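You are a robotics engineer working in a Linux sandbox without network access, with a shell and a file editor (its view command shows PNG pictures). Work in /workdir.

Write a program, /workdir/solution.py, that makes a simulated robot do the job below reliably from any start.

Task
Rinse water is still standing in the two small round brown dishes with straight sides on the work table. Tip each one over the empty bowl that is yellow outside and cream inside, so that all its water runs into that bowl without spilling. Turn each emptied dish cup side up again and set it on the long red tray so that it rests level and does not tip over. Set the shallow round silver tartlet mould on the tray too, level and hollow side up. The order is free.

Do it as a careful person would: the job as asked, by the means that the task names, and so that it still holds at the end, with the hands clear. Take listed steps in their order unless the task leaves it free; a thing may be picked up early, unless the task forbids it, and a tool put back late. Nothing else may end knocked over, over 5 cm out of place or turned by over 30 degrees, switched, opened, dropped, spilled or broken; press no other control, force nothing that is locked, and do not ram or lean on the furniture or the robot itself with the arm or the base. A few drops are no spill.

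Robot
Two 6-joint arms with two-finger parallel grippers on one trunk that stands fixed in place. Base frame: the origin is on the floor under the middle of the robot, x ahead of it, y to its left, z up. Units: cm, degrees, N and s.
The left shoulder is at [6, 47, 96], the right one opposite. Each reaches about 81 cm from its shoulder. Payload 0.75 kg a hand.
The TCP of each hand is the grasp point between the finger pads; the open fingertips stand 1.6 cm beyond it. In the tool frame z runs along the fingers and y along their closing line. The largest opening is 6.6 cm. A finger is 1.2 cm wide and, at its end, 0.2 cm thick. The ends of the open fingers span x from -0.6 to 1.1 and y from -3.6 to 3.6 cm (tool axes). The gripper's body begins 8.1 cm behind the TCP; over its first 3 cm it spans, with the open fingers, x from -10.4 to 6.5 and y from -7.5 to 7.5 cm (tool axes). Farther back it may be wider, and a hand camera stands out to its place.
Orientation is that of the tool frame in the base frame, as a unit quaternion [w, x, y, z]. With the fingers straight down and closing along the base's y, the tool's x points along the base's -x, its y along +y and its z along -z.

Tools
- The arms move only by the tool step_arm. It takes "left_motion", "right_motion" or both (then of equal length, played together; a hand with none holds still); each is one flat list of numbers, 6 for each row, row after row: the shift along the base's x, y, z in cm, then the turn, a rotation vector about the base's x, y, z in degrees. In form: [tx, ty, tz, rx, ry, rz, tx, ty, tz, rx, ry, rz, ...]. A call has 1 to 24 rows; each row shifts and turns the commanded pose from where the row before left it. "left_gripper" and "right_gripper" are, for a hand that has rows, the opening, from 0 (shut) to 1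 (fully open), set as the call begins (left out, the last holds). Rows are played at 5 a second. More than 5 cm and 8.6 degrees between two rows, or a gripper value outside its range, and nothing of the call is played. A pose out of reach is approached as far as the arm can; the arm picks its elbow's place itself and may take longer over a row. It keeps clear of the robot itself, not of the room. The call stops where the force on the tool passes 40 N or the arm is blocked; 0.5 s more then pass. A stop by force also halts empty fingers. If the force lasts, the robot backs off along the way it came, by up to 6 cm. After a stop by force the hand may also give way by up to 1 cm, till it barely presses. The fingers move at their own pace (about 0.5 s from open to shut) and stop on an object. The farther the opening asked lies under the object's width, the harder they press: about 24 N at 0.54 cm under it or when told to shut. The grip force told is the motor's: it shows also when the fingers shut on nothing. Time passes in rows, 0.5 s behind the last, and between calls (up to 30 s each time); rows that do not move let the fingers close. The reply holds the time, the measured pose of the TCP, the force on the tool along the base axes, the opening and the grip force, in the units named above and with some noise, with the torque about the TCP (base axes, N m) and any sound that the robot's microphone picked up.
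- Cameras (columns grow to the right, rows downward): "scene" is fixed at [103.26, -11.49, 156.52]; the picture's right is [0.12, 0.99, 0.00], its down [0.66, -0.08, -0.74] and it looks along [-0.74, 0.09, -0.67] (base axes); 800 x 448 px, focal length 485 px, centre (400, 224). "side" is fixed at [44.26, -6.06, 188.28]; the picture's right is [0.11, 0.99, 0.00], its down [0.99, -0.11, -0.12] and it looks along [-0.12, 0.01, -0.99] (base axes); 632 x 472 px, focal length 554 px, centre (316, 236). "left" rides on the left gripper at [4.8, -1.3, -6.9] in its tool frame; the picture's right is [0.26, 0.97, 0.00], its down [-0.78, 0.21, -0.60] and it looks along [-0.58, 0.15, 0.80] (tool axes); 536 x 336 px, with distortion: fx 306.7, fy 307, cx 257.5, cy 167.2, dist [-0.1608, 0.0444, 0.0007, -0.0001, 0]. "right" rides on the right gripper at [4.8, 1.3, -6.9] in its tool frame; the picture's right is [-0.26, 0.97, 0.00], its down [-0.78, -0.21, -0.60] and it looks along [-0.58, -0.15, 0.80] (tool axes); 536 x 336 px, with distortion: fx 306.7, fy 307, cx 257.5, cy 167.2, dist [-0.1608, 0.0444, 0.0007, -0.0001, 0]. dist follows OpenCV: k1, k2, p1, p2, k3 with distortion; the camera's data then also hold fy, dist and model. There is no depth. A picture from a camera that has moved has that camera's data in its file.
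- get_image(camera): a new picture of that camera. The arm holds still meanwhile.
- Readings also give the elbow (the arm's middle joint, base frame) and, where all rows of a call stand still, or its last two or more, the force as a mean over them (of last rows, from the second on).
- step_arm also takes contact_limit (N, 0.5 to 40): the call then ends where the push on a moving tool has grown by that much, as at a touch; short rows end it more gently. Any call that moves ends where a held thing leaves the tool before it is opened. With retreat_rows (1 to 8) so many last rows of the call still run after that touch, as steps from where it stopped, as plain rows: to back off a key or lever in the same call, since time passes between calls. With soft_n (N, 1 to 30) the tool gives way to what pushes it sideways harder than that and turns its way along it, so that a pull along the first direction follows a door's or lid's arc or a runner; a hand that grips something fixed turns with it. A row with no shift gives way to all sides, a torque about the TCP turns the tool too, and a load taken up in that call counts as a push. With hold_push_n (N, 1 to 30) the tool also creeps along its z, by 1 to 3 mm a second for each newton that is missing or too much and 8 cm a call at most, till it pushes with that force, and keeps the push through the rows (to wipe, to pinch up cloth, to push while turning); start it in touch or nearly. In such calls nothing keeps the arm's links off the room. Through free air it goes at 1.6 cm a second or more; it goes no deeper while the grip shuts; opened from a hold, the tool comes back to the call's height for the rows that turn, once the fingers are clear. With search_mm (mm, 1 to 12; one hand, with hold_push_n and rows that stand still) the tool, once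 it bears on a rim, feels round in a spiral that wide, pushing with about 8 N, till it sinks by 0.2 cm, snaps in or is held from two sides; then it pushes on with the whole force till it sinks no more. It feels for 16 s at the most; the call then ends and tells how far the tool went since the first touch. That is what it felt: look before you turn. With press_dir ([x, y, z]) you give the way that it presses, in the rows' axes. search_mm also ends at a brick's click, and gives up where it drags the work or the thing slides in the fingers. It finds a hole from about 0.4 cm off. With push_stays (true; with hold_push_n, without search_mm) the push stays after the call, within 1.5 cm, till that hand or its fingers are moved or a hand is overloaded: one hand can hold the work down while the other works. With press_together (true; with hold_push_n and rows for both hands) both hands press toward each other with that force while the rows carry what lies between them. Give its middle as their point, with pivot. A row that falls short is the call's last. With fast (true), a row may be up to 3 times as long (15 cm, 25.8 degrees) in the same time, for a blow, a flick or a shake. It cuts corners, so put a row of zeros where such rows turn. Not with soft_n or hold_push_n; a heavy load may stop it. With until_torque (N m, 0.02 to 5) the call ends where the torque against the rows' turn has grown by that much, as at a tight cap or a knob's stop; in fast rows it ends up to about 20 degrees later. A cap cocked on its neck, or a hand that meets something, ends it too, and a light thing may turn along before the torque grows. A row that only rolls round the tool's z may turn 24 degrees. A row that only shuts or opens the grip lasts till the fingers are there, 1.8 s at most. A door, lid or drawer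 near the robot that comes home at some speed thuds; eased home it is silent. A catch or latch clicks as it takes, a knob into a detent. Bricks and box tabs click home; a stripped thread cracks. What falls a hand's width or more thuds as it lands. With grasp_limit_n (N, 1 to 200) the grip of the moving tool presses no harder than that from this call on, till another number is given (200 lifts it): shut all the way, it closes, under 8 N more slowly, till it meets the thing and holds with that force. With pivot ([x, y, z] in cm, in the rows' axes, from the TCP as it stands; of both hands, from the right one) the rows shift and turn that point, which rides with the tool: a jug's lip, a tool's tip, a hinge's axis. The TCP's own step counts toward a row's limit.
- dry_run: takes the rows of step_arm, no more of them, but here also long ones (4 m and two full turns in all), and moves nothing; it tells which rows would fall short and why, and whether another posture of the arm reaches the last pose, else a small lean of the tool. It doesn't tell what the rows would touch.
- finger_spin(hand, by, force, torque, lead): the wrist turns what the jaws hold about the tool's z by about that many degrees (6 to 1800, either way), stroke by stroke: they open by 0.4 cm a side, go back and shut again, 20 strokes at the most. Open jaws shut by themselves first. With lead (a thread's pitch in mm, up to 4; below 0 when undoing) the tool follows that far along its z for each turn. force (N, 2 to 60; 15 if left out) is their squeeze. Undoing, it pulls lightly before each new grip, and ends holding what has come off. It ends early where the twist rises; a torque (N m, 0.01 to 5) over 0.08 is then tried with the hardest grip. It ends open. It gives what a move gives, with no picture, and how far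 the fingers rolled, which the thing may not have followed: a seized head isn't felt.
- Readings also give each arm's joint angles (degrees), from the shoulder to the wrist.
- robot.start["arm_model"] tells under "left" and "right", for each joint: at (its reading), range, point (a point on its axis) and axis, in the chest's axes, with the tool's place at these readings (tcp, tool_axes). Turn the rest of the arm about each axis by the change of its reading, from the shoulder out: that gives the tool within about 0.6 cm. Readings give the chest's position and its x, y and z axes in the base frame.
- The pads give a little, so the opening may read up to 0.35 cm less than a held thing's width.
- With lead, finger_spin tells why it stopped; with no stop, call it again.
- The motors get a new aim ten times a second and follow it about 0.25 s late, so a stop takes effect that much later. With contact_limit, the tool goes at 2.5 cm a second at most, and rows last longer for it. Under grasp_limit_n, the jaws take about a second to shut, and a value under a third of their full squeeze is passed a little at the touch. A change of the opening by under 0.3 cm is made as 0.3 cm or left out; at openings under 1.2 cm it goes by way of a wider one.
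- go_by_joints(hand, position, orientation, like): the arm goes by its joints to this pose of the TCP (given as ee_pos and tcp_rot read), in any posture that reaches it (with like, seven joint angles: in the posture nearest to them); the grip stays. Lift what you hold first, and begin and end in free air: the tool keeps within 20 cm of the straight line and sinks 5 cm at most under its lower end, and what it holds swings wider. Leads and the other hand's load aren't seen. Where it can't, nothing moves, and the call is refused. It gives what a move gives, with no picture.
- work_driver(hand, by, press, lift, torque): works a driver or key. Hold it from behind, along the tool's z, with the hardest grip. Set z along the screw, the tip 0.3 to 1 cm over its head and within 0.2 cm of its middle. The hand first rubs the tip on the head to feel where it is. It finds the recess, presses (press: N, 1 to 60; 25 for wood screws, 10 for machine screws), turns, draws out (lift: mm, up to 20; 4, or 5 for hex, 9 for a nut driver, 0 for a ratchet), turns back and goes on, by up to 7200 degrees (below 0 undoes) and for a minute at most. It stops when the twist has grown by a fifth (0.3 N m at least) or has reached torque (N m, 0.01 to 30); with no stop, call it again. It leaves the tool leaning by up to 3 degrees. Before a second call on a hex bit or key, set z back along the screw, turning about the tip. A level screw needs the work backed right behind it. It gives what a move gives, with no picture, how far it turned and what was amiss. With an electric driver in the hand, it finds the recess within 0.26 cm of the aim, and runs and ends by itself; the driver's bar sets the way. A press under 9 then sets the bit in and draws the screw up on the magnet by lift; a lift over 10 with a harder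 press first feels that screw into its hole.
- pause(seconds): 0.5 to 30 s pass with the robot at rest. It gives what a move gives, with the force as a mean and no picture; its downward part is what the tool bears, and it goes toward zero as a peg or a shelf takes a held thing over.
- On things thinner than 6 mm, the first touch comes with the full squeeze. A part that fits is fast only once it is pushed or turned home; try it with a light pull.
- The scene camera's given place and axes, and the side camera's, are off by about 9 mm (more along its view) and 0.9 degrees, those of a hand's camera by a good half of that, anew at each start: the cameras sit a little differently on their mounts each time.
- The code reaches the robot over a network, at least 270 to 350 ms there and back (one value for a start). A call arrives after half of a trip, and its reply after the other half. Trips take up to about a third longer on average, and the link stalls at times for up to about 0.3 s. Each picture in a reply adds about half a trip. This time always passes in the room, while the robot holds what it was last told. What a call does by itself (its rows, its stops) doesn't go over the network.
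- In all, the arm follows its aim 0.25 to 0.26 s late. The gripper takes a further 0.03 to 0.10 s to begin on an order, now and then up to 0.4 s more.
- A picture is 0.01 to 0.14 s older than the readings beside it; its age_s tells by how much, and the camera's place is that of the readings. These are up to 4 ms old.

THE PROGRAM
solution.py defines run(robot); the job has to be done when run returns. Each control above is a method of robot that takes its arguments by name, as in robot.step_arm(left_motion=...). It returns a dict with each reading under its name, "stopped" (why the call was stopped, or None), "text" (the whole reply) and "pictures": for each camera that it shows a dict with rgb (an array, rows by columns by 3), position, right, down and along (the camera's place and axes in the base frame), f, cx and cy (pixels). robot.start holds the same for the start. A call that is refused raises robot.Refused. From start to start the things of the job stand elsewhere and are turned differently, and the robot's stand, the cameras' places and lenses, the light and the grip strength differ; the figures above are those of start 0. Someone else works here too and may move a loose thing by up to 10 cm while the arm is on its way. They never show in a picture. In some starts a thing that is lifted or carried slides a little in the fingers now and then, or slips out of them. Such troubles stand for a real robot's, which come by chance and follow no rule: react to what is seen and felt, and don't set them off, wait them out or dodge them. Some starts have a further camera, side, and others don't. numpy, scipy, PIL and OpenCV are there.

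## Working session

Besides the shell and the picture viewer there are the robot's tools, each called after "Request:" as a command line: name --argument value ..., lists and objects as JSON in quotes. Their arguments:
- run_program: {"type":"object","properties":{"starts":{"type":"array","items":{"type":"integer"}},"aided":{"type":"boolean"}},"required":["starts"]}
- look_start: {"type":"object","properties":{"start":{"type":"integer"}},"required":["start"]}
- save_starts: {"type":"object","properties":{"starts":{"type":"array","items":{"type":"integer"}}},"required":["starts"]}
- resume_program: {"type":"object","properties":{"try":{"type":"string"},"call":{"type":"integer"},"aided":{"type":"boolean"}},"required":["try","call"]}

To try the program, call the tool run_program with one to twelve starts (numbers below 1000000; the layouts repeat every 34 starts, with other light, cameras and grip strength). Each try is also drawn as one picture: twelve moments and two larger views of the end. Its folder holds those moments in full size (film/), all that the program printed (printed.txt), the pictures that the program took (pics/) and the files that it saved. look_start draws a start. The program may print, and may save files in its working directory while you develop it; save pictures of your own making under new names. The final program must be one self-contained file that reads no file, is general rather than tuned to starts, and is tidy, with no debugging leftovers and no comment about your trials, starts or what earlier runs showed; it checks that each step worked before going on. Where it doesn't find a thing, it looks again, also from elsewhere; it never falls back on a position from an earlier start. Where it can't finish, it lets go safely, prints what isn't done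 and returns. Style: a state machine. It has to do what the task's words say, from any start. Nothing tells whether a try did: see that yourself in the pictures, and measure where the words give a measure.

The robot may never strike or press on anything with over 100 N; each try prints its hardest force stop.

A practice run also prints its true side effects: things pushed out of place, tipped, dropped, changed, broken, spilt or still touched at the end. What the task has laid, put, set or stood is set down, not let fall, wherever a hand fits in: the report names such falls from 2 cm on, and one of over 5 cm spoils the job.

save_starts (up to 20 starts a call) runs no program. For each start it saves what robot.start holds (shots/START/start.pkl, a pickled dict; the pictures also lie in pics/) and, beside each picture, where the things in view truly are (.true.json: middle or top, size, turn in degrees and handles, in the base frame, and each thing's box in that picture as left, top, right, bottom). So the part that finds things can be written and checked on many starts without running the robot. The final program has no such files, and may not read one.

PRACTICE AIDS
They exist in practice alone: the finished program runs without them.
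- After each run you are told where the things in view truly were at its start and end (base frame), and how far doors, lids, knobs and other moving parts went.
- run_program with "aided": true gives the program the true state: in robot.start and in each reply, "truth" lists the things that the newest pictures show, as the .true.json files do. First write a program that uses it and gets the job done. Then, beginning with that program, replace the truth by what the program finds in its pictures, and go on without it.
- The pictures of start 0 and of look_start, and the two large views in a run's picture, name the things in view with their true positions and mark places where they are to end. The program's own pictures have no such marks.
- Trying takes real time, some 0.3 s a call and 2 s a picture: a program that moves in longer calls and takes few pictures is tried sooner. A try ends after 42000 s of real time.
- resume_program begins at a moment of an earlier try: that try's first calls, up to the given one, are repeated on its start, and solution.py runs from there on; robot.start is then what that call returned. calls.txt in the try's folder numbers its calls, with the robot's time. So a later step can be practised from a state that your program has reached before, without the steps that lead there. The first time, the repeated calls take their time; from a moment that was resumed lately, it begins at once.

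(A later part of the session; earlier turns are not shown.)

```bash
cd /workdir && ls && wc -l src/*.py && cat src/a_head.py src/b_vision.py
```

```text
dev
pics
runs
shots
solution.py
src
src_v1
src_v2
start0
view
  172 src/a_head.py
  232 src/b_vision.py
  115 src/c_find.py
  282 src/d_arm.py
  467 src/e_job.py
 1268 total
"""Empty two dishes into a bowl and set them, with a tartlet mould, on a tray.

The fixed cameras find the things, a hand camera measures each one from close by,
and the hand pinches it at its rim. Lengths are in cm and angles in degrees.
"""
from dataclasses import dataclass, field
from functools import cached_property
from itertools import product

import cv2
import numpy as np
from scipy.ndimage import map_coordinates, maximum_filter
from scipy.spatial.transform import Rotation, Slerp

UP = np.array([0.0, 0.0, 1.0])
FLAT = np.array([1.0, 1.0, 0.0])
TABLE_Z = 80.0
WORK_AREA = ((22.0, 80.0), (-72.0, 72.0))


@dataclass(frozen=True)
class Shape:
    """A round vessel: outer and inner radius of its rim, radius of its foot, height, and the edge match it needs."""
    name: str
    rim: float
    mouth: float
    foot: float
    height: float
    least_match: float


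DISH = Shape("dish", 4.07, 3.74, 3.7, 4.2, 1.15)
MOULD = Shape("mould", 4.55, 4.45, 3.35, 1.9, 1.25)
BOWL = Shape("bowl", 7.0, 6.6, 3.5, 6.1, 1.3)
TRAY_HALF = np.array([25.0, 9.5])
TRAY_RIM = 2.8
TRAY_FLOOR = 0.4

FINGER_OUTLINE = np.array([[1.26, 1.5, -1.0], [0.83, 0.05, 1.6], [-0.14, 0.0, 1.38], [-0.87, 0.1, -1.0]])
PAD = np.array([0.35, 0.0, 0.3])
TIP_Z = 1.6
FULL_GAP = 6.6
ROWS_PER_SECOND = 5
ROWS_PER_CALL = 24
HOME_JOINTS = [-45.0, -20.0, 0.0, 108.0, 0.0, 92.0, 0.0]

WANTED = {BOWL: 1, DISH: 2, MOULD: 1}
PINCHES = {DISH: (4.0, 3.78, 1.45), MOULD: (25.0, 4.65, -0.55)}  # the wall's flare, the pads' radius and depth
LEANS = {DISH: (22.0, 32.0), MOULD: (0.0,)}
PICK_GAPS = {DISH: 4.4, MOULD: 2.0}
STANDOFFS = {DISH: 4.2, MOULD: 1.8}
LOOK_DISTANCE = {DISH: 19.0, MOULD: 21.0, BOWL: 27.0}
SLIDES = np.arange(0.0, 2.5, 0.6)
CARRY_HEIGHT = 2.3
SAG = ((35.0, 50.0, 58.0, 70.0), (1.3, 1.9, 3.0, 3.3))  # reaches, and how far the tool may hang below its aim at each
MARGIN = 1.8
LEVEL = 12.0
FULL_TILT = 110.0
POUR_TILTS = (0.0, 30.0, 60.0, 90.0, 110.0)
LIP_HEIGHTS = (6.2, 4.0, 3.1, 3.1, 3.9)
SAG_SHARES = (1.0, 0.9, 0.5, 0.5, 0.5)
YAWS = np.arange(-180.0, 180.0, 10.0)
IMPOSSIBLE = 100.0


# ---------------------------------------------------------------- geometry

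def unit(v):
    return v / np.maximum(np.linalg.norm(v, axis=-1, keepdims=True), 1e-9)


def heading(degrees):
    a = np.radians(degrees)
    return np.stack([np.cos(a), np.sin(a), np.zeros_like(a)], -1)


def bearing(v):
    return np.degrees(np.arctan2(v[..., 1], v[..., 0]))


def wrap(degrees):
    return (degrees + 180.0) % 360.0 - 180.0


def flat_distance(a, b):
    return np.linalg.norm((a - b)[..., :2], axis=-1)


def turn(rotation_vector):
    flat = Rotation.from_rotvec(np.reshape(rotation_vector, (-1, 3)), degrees=True).as_matrix()
    return flat.reshape(np.shape(rotation_vector) + (3,))


def turn_vector(matrix):
    return Rotation.from_matrix(matrix).as_rotvec(degrees=True)


def angle_between(a, b):
    return np.degrees(np.arccos(np.clip(np.sum(unit(a) * unit(b), -1), -1.0, 1.0)))


def shortest_turn(a, b):
    """The rotation that takes direction a to direction b."""
    return turn(unit(np.cross(a, b)) * angle_between(a, b))


def circle(count):
    return heading(np.arange(count) * 360.0 / count)


def maximise(score, guess, spread, rounds, samples=240):
    """Cross-entropy search; score rates a whole batch of parameter rows at once."""
    rng = np.random.default_rng(0)
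    guess, spread = np.array(guess, float), np.array(spread, float)
    for _ in range(rounds):
        batch = guess + spread * rng.normal(size=(samples, len(guess)))
        batch[0] = guess
        elite = batch[np.argsort(-score(batch))[:samples // 12]]
        guess, spread = elite.mean(0), 0.3 * spread + 0.7 * elite.std(0)
    return guess


@dataclass(frozen=True)
class Pose:
    """A position and a rotation matrix, or arrays of them."""
    p: np.ndarray
    r: np.ndarray = field(default_factory=lambda: np.eye(3))

    def __matmul__(self, other):
        return Pose(self.p + (self.r @ other.p[..., None])[..., 0], self.r @ other.r)

    def __getitem__(self, index):
        return Pose(self.p[index], np.broadcast_to(self.r, self.p.shape + (3,))[index])

    def inverse(self):
        return Pose(-self.r.T @ self.p, self.r.T)

    def apply(self, points):
        return points @ self.r.T + self.p

    def shifted(self, step):
        return Pose(self.p + step, self.r)

    @property
    def axis(self):
        return self.r[..., 2]

    @property
    def tilt(self):
        return float(angle_between(self.axis, UP))


FINGERS_DOWN = Pose(np.zeros(3), np.diag([-1.0, 1.0, -1.0]))


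def upright(point, yaw):
    """Level poses at these points, with their x axes on these bearings."""
    yaw = np.asarray(yaw, float)
    return Pose(point + 0 * heading(yaw), turn(yaw[..., None] * UP))


def stack(poses):
    return Pose(np.array([pose.p for pose in poses]), np.array([pose.r for pose in poses]))


def between(a, b, count):
    """Evenly spaced poses from just after a up to b."""
    shares = np.arange(1, count + 1) / count
    turns = turn(shares[:, None] * turn_vector(b.r @ a.r.T))
    return [Pose(a.p + s * (b.p - a.p), t @ a.r) for s, t in zip(shares, turns)]


# ---------------------------------------------------------------- pictures

def edge_field(lab, blur):
    """Colour edges as doubled-angle vectors whose length grows slowly with contrast."""
    smooth = cv2.GaussianBlur(lab, (0, 0), blur)
    gx, gy = (cv2.Sobel(smooth, -1, *order) * (blur / 8) for order in ((1, 0), (0, 1)))
    energy = (gx * gx + gy * gy).sum(-1)
    weight = np.log1p(np.sqrt(energy) / 0.6) / (energy + 1e-6)
    return (gx * gx - gy * gy).sum(-1) * weight, (2 * gx * gy).sum(-1) * weight


def sample(image, pixels):
    return map_coordinates(image, [pixels[..., 1], pixels[..., 0]], order=1, cval=0.0)


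class View:
    """A picture with its camera model and a mask of the pixels that may be used."""

    def __init__(self, picture, offset=0.0):
        self.rgb = np.ascontiguousarray(picture["rgb"][..., :3])
        self.origin = np.array(picture["position"], float) + offset
        self.axes = np.array([picture["right"], picture["down"], picture["along"]], float)
        self.focal = np.array([picture["f"], picture.get("fy", picture["f"])], float)
        self.centre = np.array([picture["cx"], picture["cy"]], float)
        self.dist = np.array(picture.get("dist", np.zeros(5)), float)
        self.usable = np.ones(self.rgb.shape[:2], np.float32)
        self.fields = {}

    @cached_property
    def lab(self):
        lab = cv2.cvtColor(self.rgb.astype(np.float32) / 255, cv2.COLOR_RGB2Lab)
        return lab * np.float32([1.0, 1.3, 1.3])

    def project(self, points):
        local = (points - self.origin) @ self.axes.T
        depth = np.maximum(local[..., 2], 1e-3)
        x, y = (np.clip(local[..., i] / depth, -4.0, 4.0) for i in (0, 1))
        k1, k2, p1, p2, k3 = self.dist
        r2 = x * x + y * y
        gain = 1 + r2 * (k1 + r2 * (k2 + r2 * k3))
        bent = [x * gain + 2 * p1 * x * y + p2 * (r2 + 2 * x * x), y * gain + 2 * p2 * x * y + p1 * (r2 + 2 * y * y)]
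        return np.stack(bent, -1) * self.focal + self.centre

    def pixel_size(self, point):
        return np.linalg.norm(point - self.origin) / self.focal[0]

    def sees(self, points):
        return sample(self.usable, self.project(points)) > 0.5

    def colours(self, points):
        """The colours of those points that are in the picture."""
        pixels = self.project(points[self.sees(points)])
        return np.stack([sample(self.rgb[..., i].astype(np.float32), pixels) for i in range(3)], -1)

    def edges(self, blur):
        blur = round(max(blur, 0.7), 1)
        if blur not in self.fields:
            self.fields[blur] = [part * self.usable for part in edge_field(self.lab, blur)]
        return self.fields[blur]

    def mask_fingers(self, tool, gap):
        for side in (-1, 1):
            outer, front, back, inner = self.project(tool.apply(finger_outline(side, gap)))
            wedge = [front + 12 * (outer - front), front, back, back + 12 * (inner - back)]
            cv2.fillPoly(self.usable, [np.int32(wedge)], 0.0)
        self.usable = cv2.erode(self.usable, np.ones((9, 9)))

    def top_view(self, height, cell):
        """The picture redrawn on a level plane: its points, their colours and which are seen."""
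        (x0, x1), (y0, y1) = WORK_AREA
        x, y = np.meshgrid(np.arange(x0, x1, cell), np.arange(y0, y1, cell))
        points = np.stack([x, y, np.full_like(x, height)], -1)
        pixels = self.project(points).astype(np.float32)
        blur = 0.3 * cell * self.focal[0] / (1.4 * abs(self.origin[2] - height) + 1.0)
        lab = cv2.GaussianBlur(self.lab, (0, 0), max(blur, 0.3))
        plan = cv2.remap(lab, pixels, None, cv2.INTER_LINEAR, borderMode=cv2.BORDER_REPLICATE)
        return points, plan, cv2.remap(self.usable, pixels, None, cv2.INTER_NEAREST)


def finger_outline(side, gap):
    return (FINGER_OUTLINE + [0.0, gap / 2, 0.0]) * [1.0, side, 1.0]


def mount_error(view, tool, gap):
    """How far a hand camera sits from its stated place (tool axes), and how well the fingertips match."""
    points, tangents = [], []
    for side in (-1, 1):
        outline = finger_outline(side, gap)
        for a, b, count in zip(outline, outline[1:], (14, 6, 14)):
            points.append(a + (b - a) * ((np.arange(count) + 0.5) / count)[:, None])
            tangents.append(np.tile(side * (b - a), (count, 1)))
    points, tangents = np.vstack(points), np.vstack(tangents)
    along = unit(view.project(tool.apply(points + 0.01 * tangents)) - view.project(tool.apply(points)))
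    outward = along[:, ::-1] * [-1.0, 1.0]
    brightness = np.log(view.rgb.max(-1).astype(np.float32) + 15)
    error = np.zeros(3)
    for blur, spread in ((5.0, 0.55), (2.0, 0.2), (1.0, 0.06)):
        smooth = cv2.GaussianBlur(brightness, (0, 0), blur)

        def contrast(errors):
            pixels = view.project(tool.apply(points - errors[:, None]))
            step = sample(smooth, pixels + 1.2 * blur * outward) - sample(smooth, pixels - 1.2 * blur * outward)
            return np.tanh(step / 0.5).mean(-1)

        error = maximise(contrast, error, [spread] * 3, 5, 360)
    return error, float(contrast(error[None])[0])


# ---------------------------------------------------------------- finding things

def inside_visible(shape, points, eye):
    """Which points inside a vessel show through its mouth (vessel frame, origin in the rim's middle)."""
    share = -points[:, 2:] / np.maximum(eye[2] - points[:, 2:], 1e-6)
    return flat_distance(points + share * (eye - points), np.zeros(3)) < shape.mouth - 0.1


def outline(shape, eye):
    """Points, tangents and weights of the edges that a vessel shows to an eye (vessel frame)."""
    radial = circle(72)
    tangent = np.cross(UP, radial)
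    foot = shape.foot * radial - (shape.height - 0.1) * UP
    parts = [(shape.rim * radial, tangent, 1.0)]
    if shape is MOULD:
        shown = inside_visible(shape, foot, eye)
        parts.append((foot[shown], tangent[shown], 0.8))
    else:
        parts.append((shape.mouth * radial, tangent, 1.0))
    if shape is DISH:
        wall = shape.rim * radial - foot
        facing = np.sum(np.cross(tangent, wall) * (eye - foot), -1) > 0
        parts.append((foot[facing], tangent[facing], 0.6))
        for i in np.flatnonzero(facing != np.roll(facing, 1)):
            parts.append((foot[i] + np.linspace(0.1, 0.9, 10)[:, None] * wall[i], np.tile(unit(wall[i]), (10, 1)), 1.0))
    return (np.vstack([p for p, _, _ in parts]), np.vstack([t for _, t, _ in parts]),
            np.concatenate([np.full(len(p), w) for p, _, w in parts]))


def edge_matcher(view, shape, pose, blur):
    """A function that rates shifts and tilts of a vessel's pose by the edges under its outline."""
    points, tangents, weights = outline(shape, pose.inverse().apply(view.origin))
    spokes, tangents = points @ pose.r.T, tangents @ pose.r.T
    along = view.project(pose.p + spokes + 0.01 * tangents) - view.project(pose.p + spokes)
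    doubled = 2 * np.arctan2(along[:, 1], along[:, 0])
    first, second = view.edges(blur / view.pixel_size(pose.p))
    weights = weights / max(weights[view.sees(pose.p + spokes)].sum(), 0.4 * weights.sum())

    def match(shifts, tilts):
        pixels = view.project(pose.p + shifts[:, None] + spokes + np.cross(np.radians(tilts)[:, None], spokes))
        return -(sample(first, pixels) * np.cos(doubled) + sample(second, pixels) * np.sin(doubled)) @ weights

    return match


def fit_pose(view, shape, pose, shifts, turns=()):
    """Move a vessel's pose till its outline lies on the picture's edges; returns the pose and its match.

    shifts and turns are the ways in which the pose is in doubt, each as long as the doubt.
    """
    count, turns = len(shifts), np.reshape(turns, (-1, 3))
    total = np.zeros(count + len(turns))
    for blur, share in ((0.22, 1.0), (0.11, 0.45), (0.06, 0.17)):
        match = edge_matcher(view, shape, pose, blur)

        def score(rows):
            return match(rows[:, :count] @ shifts, rows[:, count:] @ turns) - 0.015 * ((total + rows) ** 2).sum(-1)

        step = maximise(score, 0 * total, share + 0 * total, *((6, 320) if len(turns) else (3, 96)))
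        total += step
        pose = Pose(pose.p + step[:count] @ shifts, turn(step[count:] @ turns) @ pose.r)
    return pose, float(edge_matcher(view, shape, pose, 0.1)(np.zeros((1, 3)), np.zeros((1, 3)))[0])


def fit_standing(view, shape, pose, across, along, tilt):
    """Fit a vessel that is in doubt across the line of sight, along it and in its lean."""
    ray = unit(pose.p - view.origin)
    right = unit(np.cross(ray, view.axes[1]))
    return fit_pose(view, shape, pose, np.array([across * right, across * np.cross(ray, right), along * ray]),
                    tilt * pose.r.T[:2])


def slide_matches(view, shape, pose, pad):
    """How well a pinched vessel matches the picture if it has slid down the pads by each of SLIDES."""
    shifts, turns = (np.array(play)[:, None] * pose.r.T for play in ((0.4, 0.0, 0.3), (5.0, 5.0, 9.0)))
    matches = []
    for slide in SLIDES:
        slid = pose.shifted(-slide * pose.axis)
        match = edge_matcher(view, shape, slid, 0.11)

        def score(rows):
            tilts = np.tanh(rows[:, 3:]) @ turns
            return match(np.tanh(rows[:, :3]) @ shifts + np.cross(np.radians(tilts), slid.p - pad), tilts)

        matches.append(score(maximise(score, np.zeros(6), np.full(6, 0.7), 5)[None])[0])
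    return np.array(matches)


def ring_peaks(view, shape, height, count):
    """The middles of the clearest circles of a vessel's size on a level plane."""
    cell = 0.25
    points, plan, seen = view.top_view(height, cell)
    first, second = (part * seen for part in edge_field(plan, 1.0))
    half = int(shape.rim / cell) + 4
    x, y = np.meshgrid(*[np.arange(-half, half + 1) * cell] * 2)
    ring = np.exp(-((np.hypot(x, y) - (shape.rim + shape.mouth) / 2) / 0.25) ** 2)
    ring, doubled = ring / ring.sum(), 2 * np.arctan2(y, x)
    response = sum(cv2.filter2D(part, -1, np.float32(ring * wave(doubled)), borderType=cv2.BORDER_CONSTANT)
                   for part, wave in ((first, np.cos), (second, np.sin)))
    peaks = (response == maximum_filter(response, 11)) & (response > 0.3)
    return points[peaks][np.argsort(-response[peaks])[:count]]


def tones(colours):
    """Brightness, redness (log R/G) and yellowness (log G/B) of RGB colours."""
    logs = np.log(colours + 6.0)
    return np.stack([logs.mean(-1), logs[:, 0] - logs[:, 1], logs[:, 1] - logs[:, 2]], -1)


def patches(view, shape, pose):
    """Tones seen on a vessel's inner wall, its floor, its rim and its outer wall."""
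    eye = pose.inverse().apply(view.origin)
    radial = circle(36)
    slope = (shape.rim - shape.foot) / shape.height
    depths = (0.5, 0.9, 1.3)
    wall = np.vstack([(shape.mouth - slope * d - 0.05) * radial - d * UP for d in depths])
    floor = np.vstack([k * shape.foot * radial - 0.8 * shape.height * UP for k in (0.2, 0.45, 0.7, 0.85)])
    outer = np.vstack([(shape.rim - slope * d) * radial - d * UP for d in np.array([0.2, 0.35, 0.5]) * shape.height])
    facing = np.sum(unit(np.tile(radial - slope * UP, (3, 1))) * unit(eye - outer), -1) > 0.2
    parts = {"wall": wall[inside_visible(shape, wall, eye)], "floor": floor[inside_visible(shape, floor, eye)],
             "rim": (shape.rim + shape.mouth) / 2 * radial, "outer": outer[facing]}
    return {name: tones(view.colours(pose.apply(points))) for name, points in parts.items()}
```

```bash
cd /workdir && cat src/c_find.py
```

```text
def table_tone(view):
    points, _, seen = view.top_view(TABLE_Z, 1.0)
    near = np.linalg.norm(points - view.origin, axis=-1) < 15.0 + 2.5 * (view.origin[2] - TABLE_Z)
    found = tones(view.colours(points[(seen > 0) & near]))
    wood = found[(found[:, 1] > 0.22) & (found[:, 1] < 0.8) & (found[:, 2] > 0.15)]
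    return np.median(wood if len(wood) > 20 else found, 0) if len(found) else np.zeros(3)


def has_colours_of(view, shape, pose, table):
    """Whether the vessel at this pose has the colours that the task names, judged against the table's."""
    seen = {name: tone - table for name, tone in patches(view, shape, pose).items()}
    inside = np.vstack([seen["wall"], seen["floor"]])
    if len(seen["wall"]) < 8 or view.sees(pose.apply(shape.rim * circle(36))).mean() < 0.55:
        return False
    if shape is BOWL:
        cream = (inside[:, 0] > 0.1) & (inside[:, 1] < 0.0)
        yellow = len(seen["outer"]) < 12 or np.percentile(seen["outer"][:, 2], 70) > 0.1
        return cream.mean() > 0.5 and (inside[:, 1] > 0.3).mean() < 0.04 and yellow
    if ((inside[:, 1] - inside[:, 2] > 0.6) & (inside[:, 0] > -0.6)).mean() > 0.25:
        return False
    if shape is MOULD:
        return (seen["wall"][:, 1] < -0.08).mean() > 0.3 and -0.8 < np.median(seen["wall"][:, 0]) < 0.4
    body = np.vstack([seen["wall"], seen["rim"], seen["outer"]])
    return ((body[:, 1] > -0.06) & (body[:, 0] < 0.3)).mean() > 0.55 and np.median(body[:, 0]) < 0.05


@dataclass(eq=False)
class Sighting:
    shape: Shape
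    pose: Pose
    match: float


def distinct(sightings):
    """The sightings, clearest first, without those that overlap a clearer one."""
    kept = []
    for one in sorted(sightings, key=lambda s: -s.match):
        if all(flat_distance(one.pose.p, k.pose.p) > 0.8 * (one.shape.rim + k.shape.rim) for k in kept):
            kept.append(one)
    return kept


def find_vessels(view, shapes=(BOWL, MOULD, DISH), close=False):
    """The upright vessels in a picture, clearest first. From close by, their height and lean are fitted too."""
    table = table_tone(view)
    found = []
    for shape in shapes:
        for middle in ring_peaks(view, shape, TABLE_Z + shape.height, 10 if shape is DISH else 5):
            if close:
                pose, match = fit_standing(view, shape, Pose(middle), 0.6, 1.3, 3.5)
            else:
                pose, match = fit_pose(view, shape, Pose(middle), 0.5 * np.eye(3)[:2])
            if match > shape.least_match and has_colours_of(view, shape, pose, table):
                found.append(Sighting(shape, pose, match))
    return distinct(found)


def tray_border(eye):
    """Points on the outline that the tray shows to an eye, and their outward normals (tray frame)."""
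    border, outward = [], []
    for axis, sign in product((0, 1), (-1, 1)):
        normal, run = sign * np.eye(3)[axis], np.eye(3)[1 - axis]
        top, foot = TRAY_HALF[axis] * normal + TRAY_RIM * UP, (TRAY_HALF[axis] - 0.9) * normal
        shows_foot = np.dot(np.cross(np.cross(UP, normal), top - foot), eye - foot) > 0
        for s in np.linspace(-1, 1, 10 + 10 * axis) * (TRAY_HALF[1 - axis] - 3):
            border.append((foot if shows_foot else top) + s * run)
            outward.append(normal)
    return np.array(border), np.array(outward)


def fit_tray(view, red, pose):
    """Move the tray's pose till its outline parts red from not red; returns the contrast there and the pose."""
    border, outward = tray_border(pose.inverse().apply(view.origin))
    row = [*pose.p[:2], bearing(pose.r[:, 0])]
    for band, spread in ((1.5, 1.0), (0.5, 0.3)):
        def contrast(rows):
            turns = turn(rows[:, 2:] * UP).transpose(0, 2, 1)
            origins = np.c_[rows[:, :2], np.full(len(rows), TABLE_Z)][:, None]
            return sum(-np.sign(k) * sample(red, view.project((border + k * band * outward) @ turns + origins))
                       for k in (-1.0, -0.3, 0.3, 1.0)).mean(-1)

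        row = maximise(contrast, row, np.array([1.2, 1.2, 2.5]) * spread, 5)
    return contrast(row[None])[0], upright(np.array([*row[:2], TABLE_Z]), row[2])


def find_tray(view, known=None):
    """The pose of the long red tray (origin on the table, x along it), or None. It is also sought where it was known."""
    logs = np.log(cv2.GaussianBlur(view.rgb, (0, 0), 0.8).astype(np.float32) + 6)
    red = np.clip((logs[..., 0] - 2 * logs[..., 1] + logs[..., 2] - 0.3) / 0.5, 0, 1) * view.usable
    points = view.top_view(TABLE_Z + TRAY_RIM / 2, 1.0)[0]
    plan = sample(red, view.project(points))
    x, y = np.meshgrid(*[np.arange(-31.0, 32.0)] * 2)
    best = (-np.inf, None)
    for yaw in np.arange(0.0, 180.0, 6.0):
        along, across = heading(yaw), heading(yaw + 90)
        beyond = np.maximum(abs(x * along[0] + y * along[1]) - TRAY_HALF[0],
                            abs(x * across[0] + y * across[1]) - TRAY_HALF[1])
        kernel = np.float32((beyond < 0) - 0.7 * ((beyond > 1) & (beyond < 4))) / (beyond < 0).sum()
        cover = cv2.filter2D(plan, -1, kernel, borderType=cv2.BORDER_CONSTANT)
        peak = np.unravel_index(cover.argmax(), cover.shape)
        if cover[peak] > best[0]:
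            best = (cover[peak], upright(points[peak] * FLAT + TABLE_Z * UP, yaw))
    if best[0] < 0.35:
        return None
    return max((fit_tray(view, red, pose) for pose in (best[1], known) if pose is not None), key=lambda fit: fit[0])[1]


def holds_water(view, pose):
    """Water shows as a grey sheet over a dish's brown floor."""
    seen = patches(view, DISH, pose)
    if len(seen["floor"]) < 10 or len(seen["wall"]) < 10:
        return False
    return bool((seen["floor"][:, 1:].sum(-1) < 0.55 * np.median(seen["wall"][:, 1:].sum(-1))).mean() > 0.5)
```

```bash
cd /workdir && cat src/d_arm.py
```

```text
# ---------------------------------------------------------------- the arms

class Halted(Exception):
    """A move was stopped, or a step did not have the result it should."""


class Dropped(Halted):
    """The thing is not, or no longer, in the fingers."""


def burden(value, easy, limit):
    """A cost that begins at the easy value and becomes prohibitive at the limit."""
    share = np.maximum((value - easy) / (limit - easy), 0.0)
    return share ** 2 + IMPOSSIBLE * (share > 1)


class Arm:
    """One arm: its readings, its last command, and what is known of its errors."""

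    def __init__(self, robot, side):
        self.robot, self.side = robot, side
        model = robot.start["arm_model"][side]
        shoulder, elbow, wrist = (np.array(model["point"][i]) for i in (1, 3, 5))
        self.shoulder = robot.start["chest position"] + shoulder @ np.array(robot.start["chest axes"])
        self.upper, self.fore = np.linalg.norm(elbow - shoulder), np.linalg.norm(wrist - elbow)
        self.hand = np.linalg.norm(model["tcp"] - wrist)
        self.skew = np.eye(3)
        self.mount, self.mount_match = np.zeros(3), 0.0
        self.read(robot.start)
        self.command = self.reading
        picture = robot.start["pictures"][side]
        self.lens = self.reading.inverse().apply(np.array(picture["position"]))
        self.gaze = unit(np.array(picture["along"]) - 0.17 * np.array(picture["down"])) @ self.reading.r

    def read(self, reply):
        w, x, y, z = reply[f"{self.side}_tcp_rot"]
        self.reading = Pose(np.array(reply[f"{self.side}_ee_pos"], float), Rotation.from_quat([x, y, z, w]).as_matrix())
        self.gap = reply[f"{self.side}_finger_gap"]
        self.force = np.array(reply[f"{self.side}_wrist_force"], float)

    @property
    def tool(self):
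        """Where the tool is believed to be: the reading, less the lean that the hand camera has shown."""
        return Pose(self.reading.p, self.reading.r @ self.skew)

    @property
    def aim(self):
        return Pose(self.command.p, self.command.r @ self.skew)

    @property
    def home(self):
        """A pose beside the table's work area, out of the cameras' and the other arm's way."""
        yaw = 45.0 * np.sign(self.shoulder[1])
        return upright(self.shoulder + 25 * heading(yaw) + 12 * UP, yaw) @ FINGERS_DOWN

    @property
    def parked(self):
        return np.linalg.norm(self.tool.p - self.home.p) < 5.0

    def sag(self, points):
        return np.interp(flat_distance(points, self.shoulder), *SAG)

    def learn_lean(self, pose):
        """Take most of a level vessel's seeming lean for the hand's own; returns the vessel's pose seen anew."""
        before = self.tool
        self.skew = self.reading.r.T @ turn(0.65 * turn_vector(shortest_turn(pose.axis, UP))) @ before.r
        return self.tool @ before.inverse() @ pose

    def strain(self, poses):
        """How near tool poses bring the arm to its reach, its joint stops and a straight wrist."""
        z = poses.axis
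        span = poses.p - self.hand * z - self.shoulder
        length, out = np.linalg.norm(span, axis=-1), unit(span * FLAT)
        upper, fore = self.upper, self.fore
        slope = angle_between(span, UP)
        at_shoulder, at_wrist = (np.degrees(np.arccos(np.clip((a * a + length ** 2 - b * b) / (2 * a * length), -1, 1)))
                                 for a, b in ((upper, fore), (fore, upper)))
        pitch = np.radians(slope + at_wrist)[..., None]
        forearm = np.sin(pitch) * out + np.cos(pitch) * UP
        hinge = unit(np.cross(forearm, z))
        bend = angle_between(forearm, z)
        return (2 * burden(length, upper + fore - 7.5, upper + fore - 1.2) + burden(flat_distance(span, 0 * UP), 21.0, 15.0)
                + 2 * burden(slope - at_shoulder, 62.0, 79.0) + burden(bend, 28.0, 14.0) + burden(bend, 110.0, 122.0)
                + burden(angle_between(hinge, np.cross(UP, out)), 100.0, 160.0)
                + burden(angle_between(hinge, poses.r[..., 1]), 100.0, 160.0) + burden(abs(bearing(out)), 90.0, 120.0))

    def follow(self, waypoints, speed=16.0, turn_speed=36.0, gap=None, rest=0):
        """Take the tool through the waypoints at an even pace, then hold still for some rows."""
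        poses = [self.command]
        if waypoints:
            path = stack([self.command] + [Pose(w.p, w.r @ self.skew.T) for w in waypoints])
            turns = Rotation.from_matrix(path.r)
            seconds = np.maximum(np.linalg.norm(np.diff(path.p, axis=0), axis=1) / speed,
                                 np.degrees((turns[1:] * turns[:-1].inv()).magnitude()) / turn_speed)
            times = np.r_[0.0, np.cumsum(seconds + 1e-6)]
            ticks = np.linspace(0.0, times[-1], int(np.ceil(times[-1] * ROWS_PER_SECOND)) + 1)[1:]
            points = np.transpose([np.interp(ticks, times, column) for column in path.p.T])
            poses += map(Pose, points, Slerp(times, turns)(ticks).as_matrix())
        poses += [poses[-1]] * rest
        for first in range(0, len(poses) - 1, ROWS_PER_CALL):
            self.play(poses[first:first + ROWS_PER_CALL + 1], gap)

    def play(self, poses, gap):
        rows = [np.r_[b.p - a.p, turn_vector(b.r @ a.r.T)] for a, b in zip(poses, poses[1:])]
        order = {f"{self.side}_motion": np.ravel(rows).tolist()}
        if gap is not None:
            order[f"{self.side}_gripper"] = gap / FULL_GAP
        reply = self.robot.step_arm(**order)
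        self.read(reply)
        self.command = poses[-1]
        if reply["stopped"] or "out of reach" in reply["text"] or np.linalg.norm(self.reading.p - poses[-1].p) > 5.0:
            self.command = self.reading
            reason = reply["stopped"] or f"the {self.side} arm fell short of its aim"
            raise (Dropped if "left the tool" in reason else Halted)(reason)

    def go_home_by_joints(self):
        x, y, z, w = Rotation.from_matrix(self.home.r).as_quat().tolist()
        self.read(self.robot.go_by_joints(hand=self.side, position=self.home.p.tolist(), orientation=[w, x, y, z],
                                          like=HOME_JOINTS))
        self.command = self.reading

    def nudge(self, step, speed=4.0, gap=None):
        self.follow([self.aim.shifted(step)], speed, gap=gap, rest=2)

    def feel_down(self, deepest):
        """Sink in small steps till the tool bears on something; returns whether that happened above deepest."""
        heights, pushes = [self.tool.p[2]], [self.force[2]]
        while pushes[-1] < 12.0:
            if len(heights) > 2 and heights[-3] - heights[-1] < 0.22 and pushes[-1] > max(pushes[-3] + 3.0, 8.0):
                break
            if heights[-1] < deepest or len(heights) > 30:
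                return False
            self.nudge(-0.3 * UP)
            heights.append(self.tool.p[2])
            pushes.append(self.force[2])
        return True

    def set_gap(self, gap):
        self.follow([], gap=gap, rest=5)

    def look(self):
        """A picture from the hand camera, with the camera's place corrected and the fingers masked."""
        picture = self.robot.get_image(camera=self.side)["pictures"][self.side]
        if self.gap > FULL_GAP - 0.2 and self.mount_match < 0.6:
            error, match = mount_error(View(picture), self.reading, self.gap)
            if match > max(self.mount_match, 0.4):
                self.mount, self.mount_match = error, match
        view = View(picture, self.reading.r @ self.mount)
        correction = self.tool @ self.reading.inverse()
        view.origin, view.axes = correction.apply(view.origin), view.axes @ correction.r.T
        view.mask_fingers(self.tool, self.gap)
        return view

    def viewpoint(self, rotation, point, distance):
        """The tool pose with this rotation from which the point shows between the open fingers."""
        return Pose(point - rotation @ (self.lens + distance * self.gaze), rotation)


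# ---------------------------------------------------------------- planning

def hand_points(gap):
    """Points on the outside of the fingers, the rail, the camera brackets and the wrist (tool frame)."""
    fingers = [(x, side * (gap / 2 + thick), z) for x in (-0.7, 1.2) for side in (-1, 1)
               for thick, z in ((0.1, TIP_Z), (1.5, -1.0), (3.0, -3.5))]
    body = [*product((-3, 3), (-7.5, -3.5, 0, 3.5, 7.5), (-8.1, -11.1)), *product((-10.4, -6.5), (-3, 3), (-8.1, -12)),
            *product((6.5,), (-3, 3), (-5.6, -9)), *product((-4.5, 4.5), (-4.5, 4.5), (-16, -22))]
    return np.array(fingers + body, float)


def hull_points(shape):
    return np.vstack([shape.rim * circle(12), shape.foot * circle(12) - shape.height * UP, [-shape.height * UP]])


def beyond_tray(tray, points):
    """How far points lie outside the tray's rim, seen from above (negative inside it)."""
    return (abs(tray.inverse().apply(points)[..., :2]) - TRAY_HALF).max(-1)


def clearance(poses, points, things, tray):
    """The least distance from points that ride with the poses to the things and the tray's rim."""
    placed = np.einsum("...ij,kj->...ki", poses.r, points) + poses.p[..., None, :]
    gaps = np.full(placed.shape[:-1], 10.0)
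    if tray is not None:
        gaps = np.maximum(abs(beyond_tray(tray, placed) + 0.6) - 0.6, placed[..., 2] - TABLE_Z - TRAY_RIM)
    for thing in things:
        aside = flat_distance(placed, thing.centre) - thing.shape.rim
        gaps = np.minimum(gaps, np.maximum(aside, placed[..., 2] - thing.centre[2]))
    return gaps.min(-1)


def rim_grip(shape, side, lean):
    """The tool's pose, in a vessel's frame, that pinches its wall on the +x side.

    The fingers follow the wall's flare and lean along it; side tells which finger is outside.
    """
    flare, radius, depth = PINCHES[shape]
    rotation = turn([0.0, flare, 0.0]) @ turn(-90.0 * side * UP) @ FINGERS_DOWN.r @ turn([0.0, -lean, 0.0])
    return Pose(np.array([radius, 0.0, -depth]) - rotation @ PAD, rotation)


class Planner:
    """Rates the ways in which one arm can take, tip and set down one thing among the others."""

    def __init__(self, arm, thing, scene):
        self.arm, self.thing, self.scene = arm, thing, scene
        self.others = [t for t in scene.things if t is not thing]

    def effort(self, tools, gap, others=None):
        room = clearance(tools, hand_points(gap), self.others if others is None else others, self.scene.tray)
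        return self.arm.strain(tools) + np.minimum(burden(room, 2.2, 0.0), 10 - 5 * np.minimum(room, 0))

    def overhang(self, tools):
        """A mild cost for a wrist that leans away from its shoulder, toward the rest of the table."""
        return (angle_between(tools.axis * FLAT, (tools.p - self.arm.shoulder) * FLAT) / 90.0) ** 2

    def pouring(self, yaw, tilt):
        """A dish's pose when it is tipped away from the fingers with its lip over the bowl's middle."""
        bowl = self.scene.bowl.centre
        height = np.interp(tilt, POUR_TILTS, LIP_HEIGHTS + np.multiply(SAG_SHARES, self.arm.sag(bowl)))
        lip = upright(bowl + height * UP, yaw) @ Pose(np.array([0.5, 0.0, 0.0]))
        return lip @ Pose(np.zeros(3), turn([0.0, -tilt, 0.0])) @ Pose(np.array([DISH.rim, 0.0, 0.0]))

    def pick(self, grip):
        """The cost and the bearing of the best place on the rim to take the thing by."""
        tools = upright(self.thing.centre, YAWS) @ grip
        gap = PICK_GAPS[self.thing.shape]
        sight = self.arm.viewpoint(tools.r, self.thing.centre, LOOK_DISTANCE[self.thing.shape])
        cost = (self.effort(tools, gap) + self.effort(tools.shifted(-4.0 * tools.axis), gap)
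                + self.effort(sight, FULL_GAP) + self.overhang(tools))
        return cost.min(), YAWS[cost.argmin()]

    def pour(self, grip):
        """The cost and the bearing of the best way to tip the dish over the bowl."""
        others = [t for t in self.others if t.shape is not BOWL]
        path = [self.pouring(YAWS, tilt) @ grip for tilt in np.linspace(0.0, FULL_TILT, 8)]
        cost = np.max([self.effort(tools, 0.7, others) for tools in path], 0) + self.overhang(path[0])
        cost += burden(np.min([tools.p[:, 0] - self.arm.hand * tools.axis[:, 0] for tools in path], 0), 24.0, 0.0) * 4
        return cost.min(), YAWS[cost.argmin()]

    def place(self, grip):
        """The cost and the pose of the best free place on the tray."""
        shape, tray = self.thing.shape, self.scene.tray
        end = TRAY_HALF[0] - shape.rim - 3.0
        spots = np.array([(u, v, TRAY_FLOOR + shape.height) for u in np.linspace(-end, end, 36) for v in (-1.5, 0, 1.5)])
        liked = np.sign(tray.inverse().apply(self.arm.shoulder)[0]) * (end if shape is MOULD else 7.0)
        cost = 0.06 * abs(spots[:, 0] - liked) + 0.25 * abs(spots[:, 1])
        spots = tray.apply(spots)
        for other in self.others:
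            cost += burden(flat_distance(spots, other.centre) - shape.rim - other.shape.rim, 3.5, 1.5)
        poses = upright(spots[:, None], YAWS)
        tools = poses @ grip
        sights = self.arm.viewpoint(tools.r, poses.p, LOOK_DISTANCE[shape])
        cost = (cost[:, None] + self.effort(tools, PICK_GAPS[shape]) + self.overhang(tools)
                + np.maximum(self.arm.strain(tools.shifted(5 * UP)), self.arm.strain(sights)))
        return cost.min(), poses[np.unravel_index(cost.argmin(), cost.shape)]

    def route(self, goal, grip=None):
        """Waypoints to a tool pose. A held thing stays as low as the things on the way allow."""
        start = self.arm.aim
        points = hand_points(self.arm.gap)
        halfway = between(start, goal, 2)[0]
        paths = [stack([start, *between(start, middle, 18), *between(middle, goal, 18)])
                 for middle in (halfway, Pose(halfway.p, turn(180.0 * UP) @ halfway.r))]
        ground, sag = paths[0].p * FLAT, self.arm.sag(paths[0].p)
        if grip is None:
            floor = np.maximum(paths[0].p[:, 2], TABLE_Z + 12.0)
        else:
            points = np.vstack([points, grip.inverse().apply(hull_points(self.thing.shape))])
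            floor = TABLE_Z + self.thing.shape.height + CARRY_HEIGHT + grip.p[2] + sag
        apart = flat_distance(ground[:, None], ground)
        levels = floor[:, None] + np.arange(0.0, 18.0, 0.5)
        routes = []
        for path in paths:
            trials = Pose(ground[:, None] + (levels - sag[:, None])[..., None] * UP, path.r[:, None])
            blocked = clearance(trials, points, self.others, self.scene.tray) < MARGIN
            needed = np.max(np.where(blocked, levels + 0.5, floor[:, None]), 1)
            needed[[0, -1]] = np.maximum(needed[[0, -1]], path.p[[0, -1], 2])
            routes.append(Pose(ground + np.max(needed - 1.3 * apart, 1)[:, None] * UP, path.r))
        direct, detour = (self.arm.strain(route)[2:].max() for route in routes)
        return [*routes[int(direct > detour + 10.0)], goal]
```

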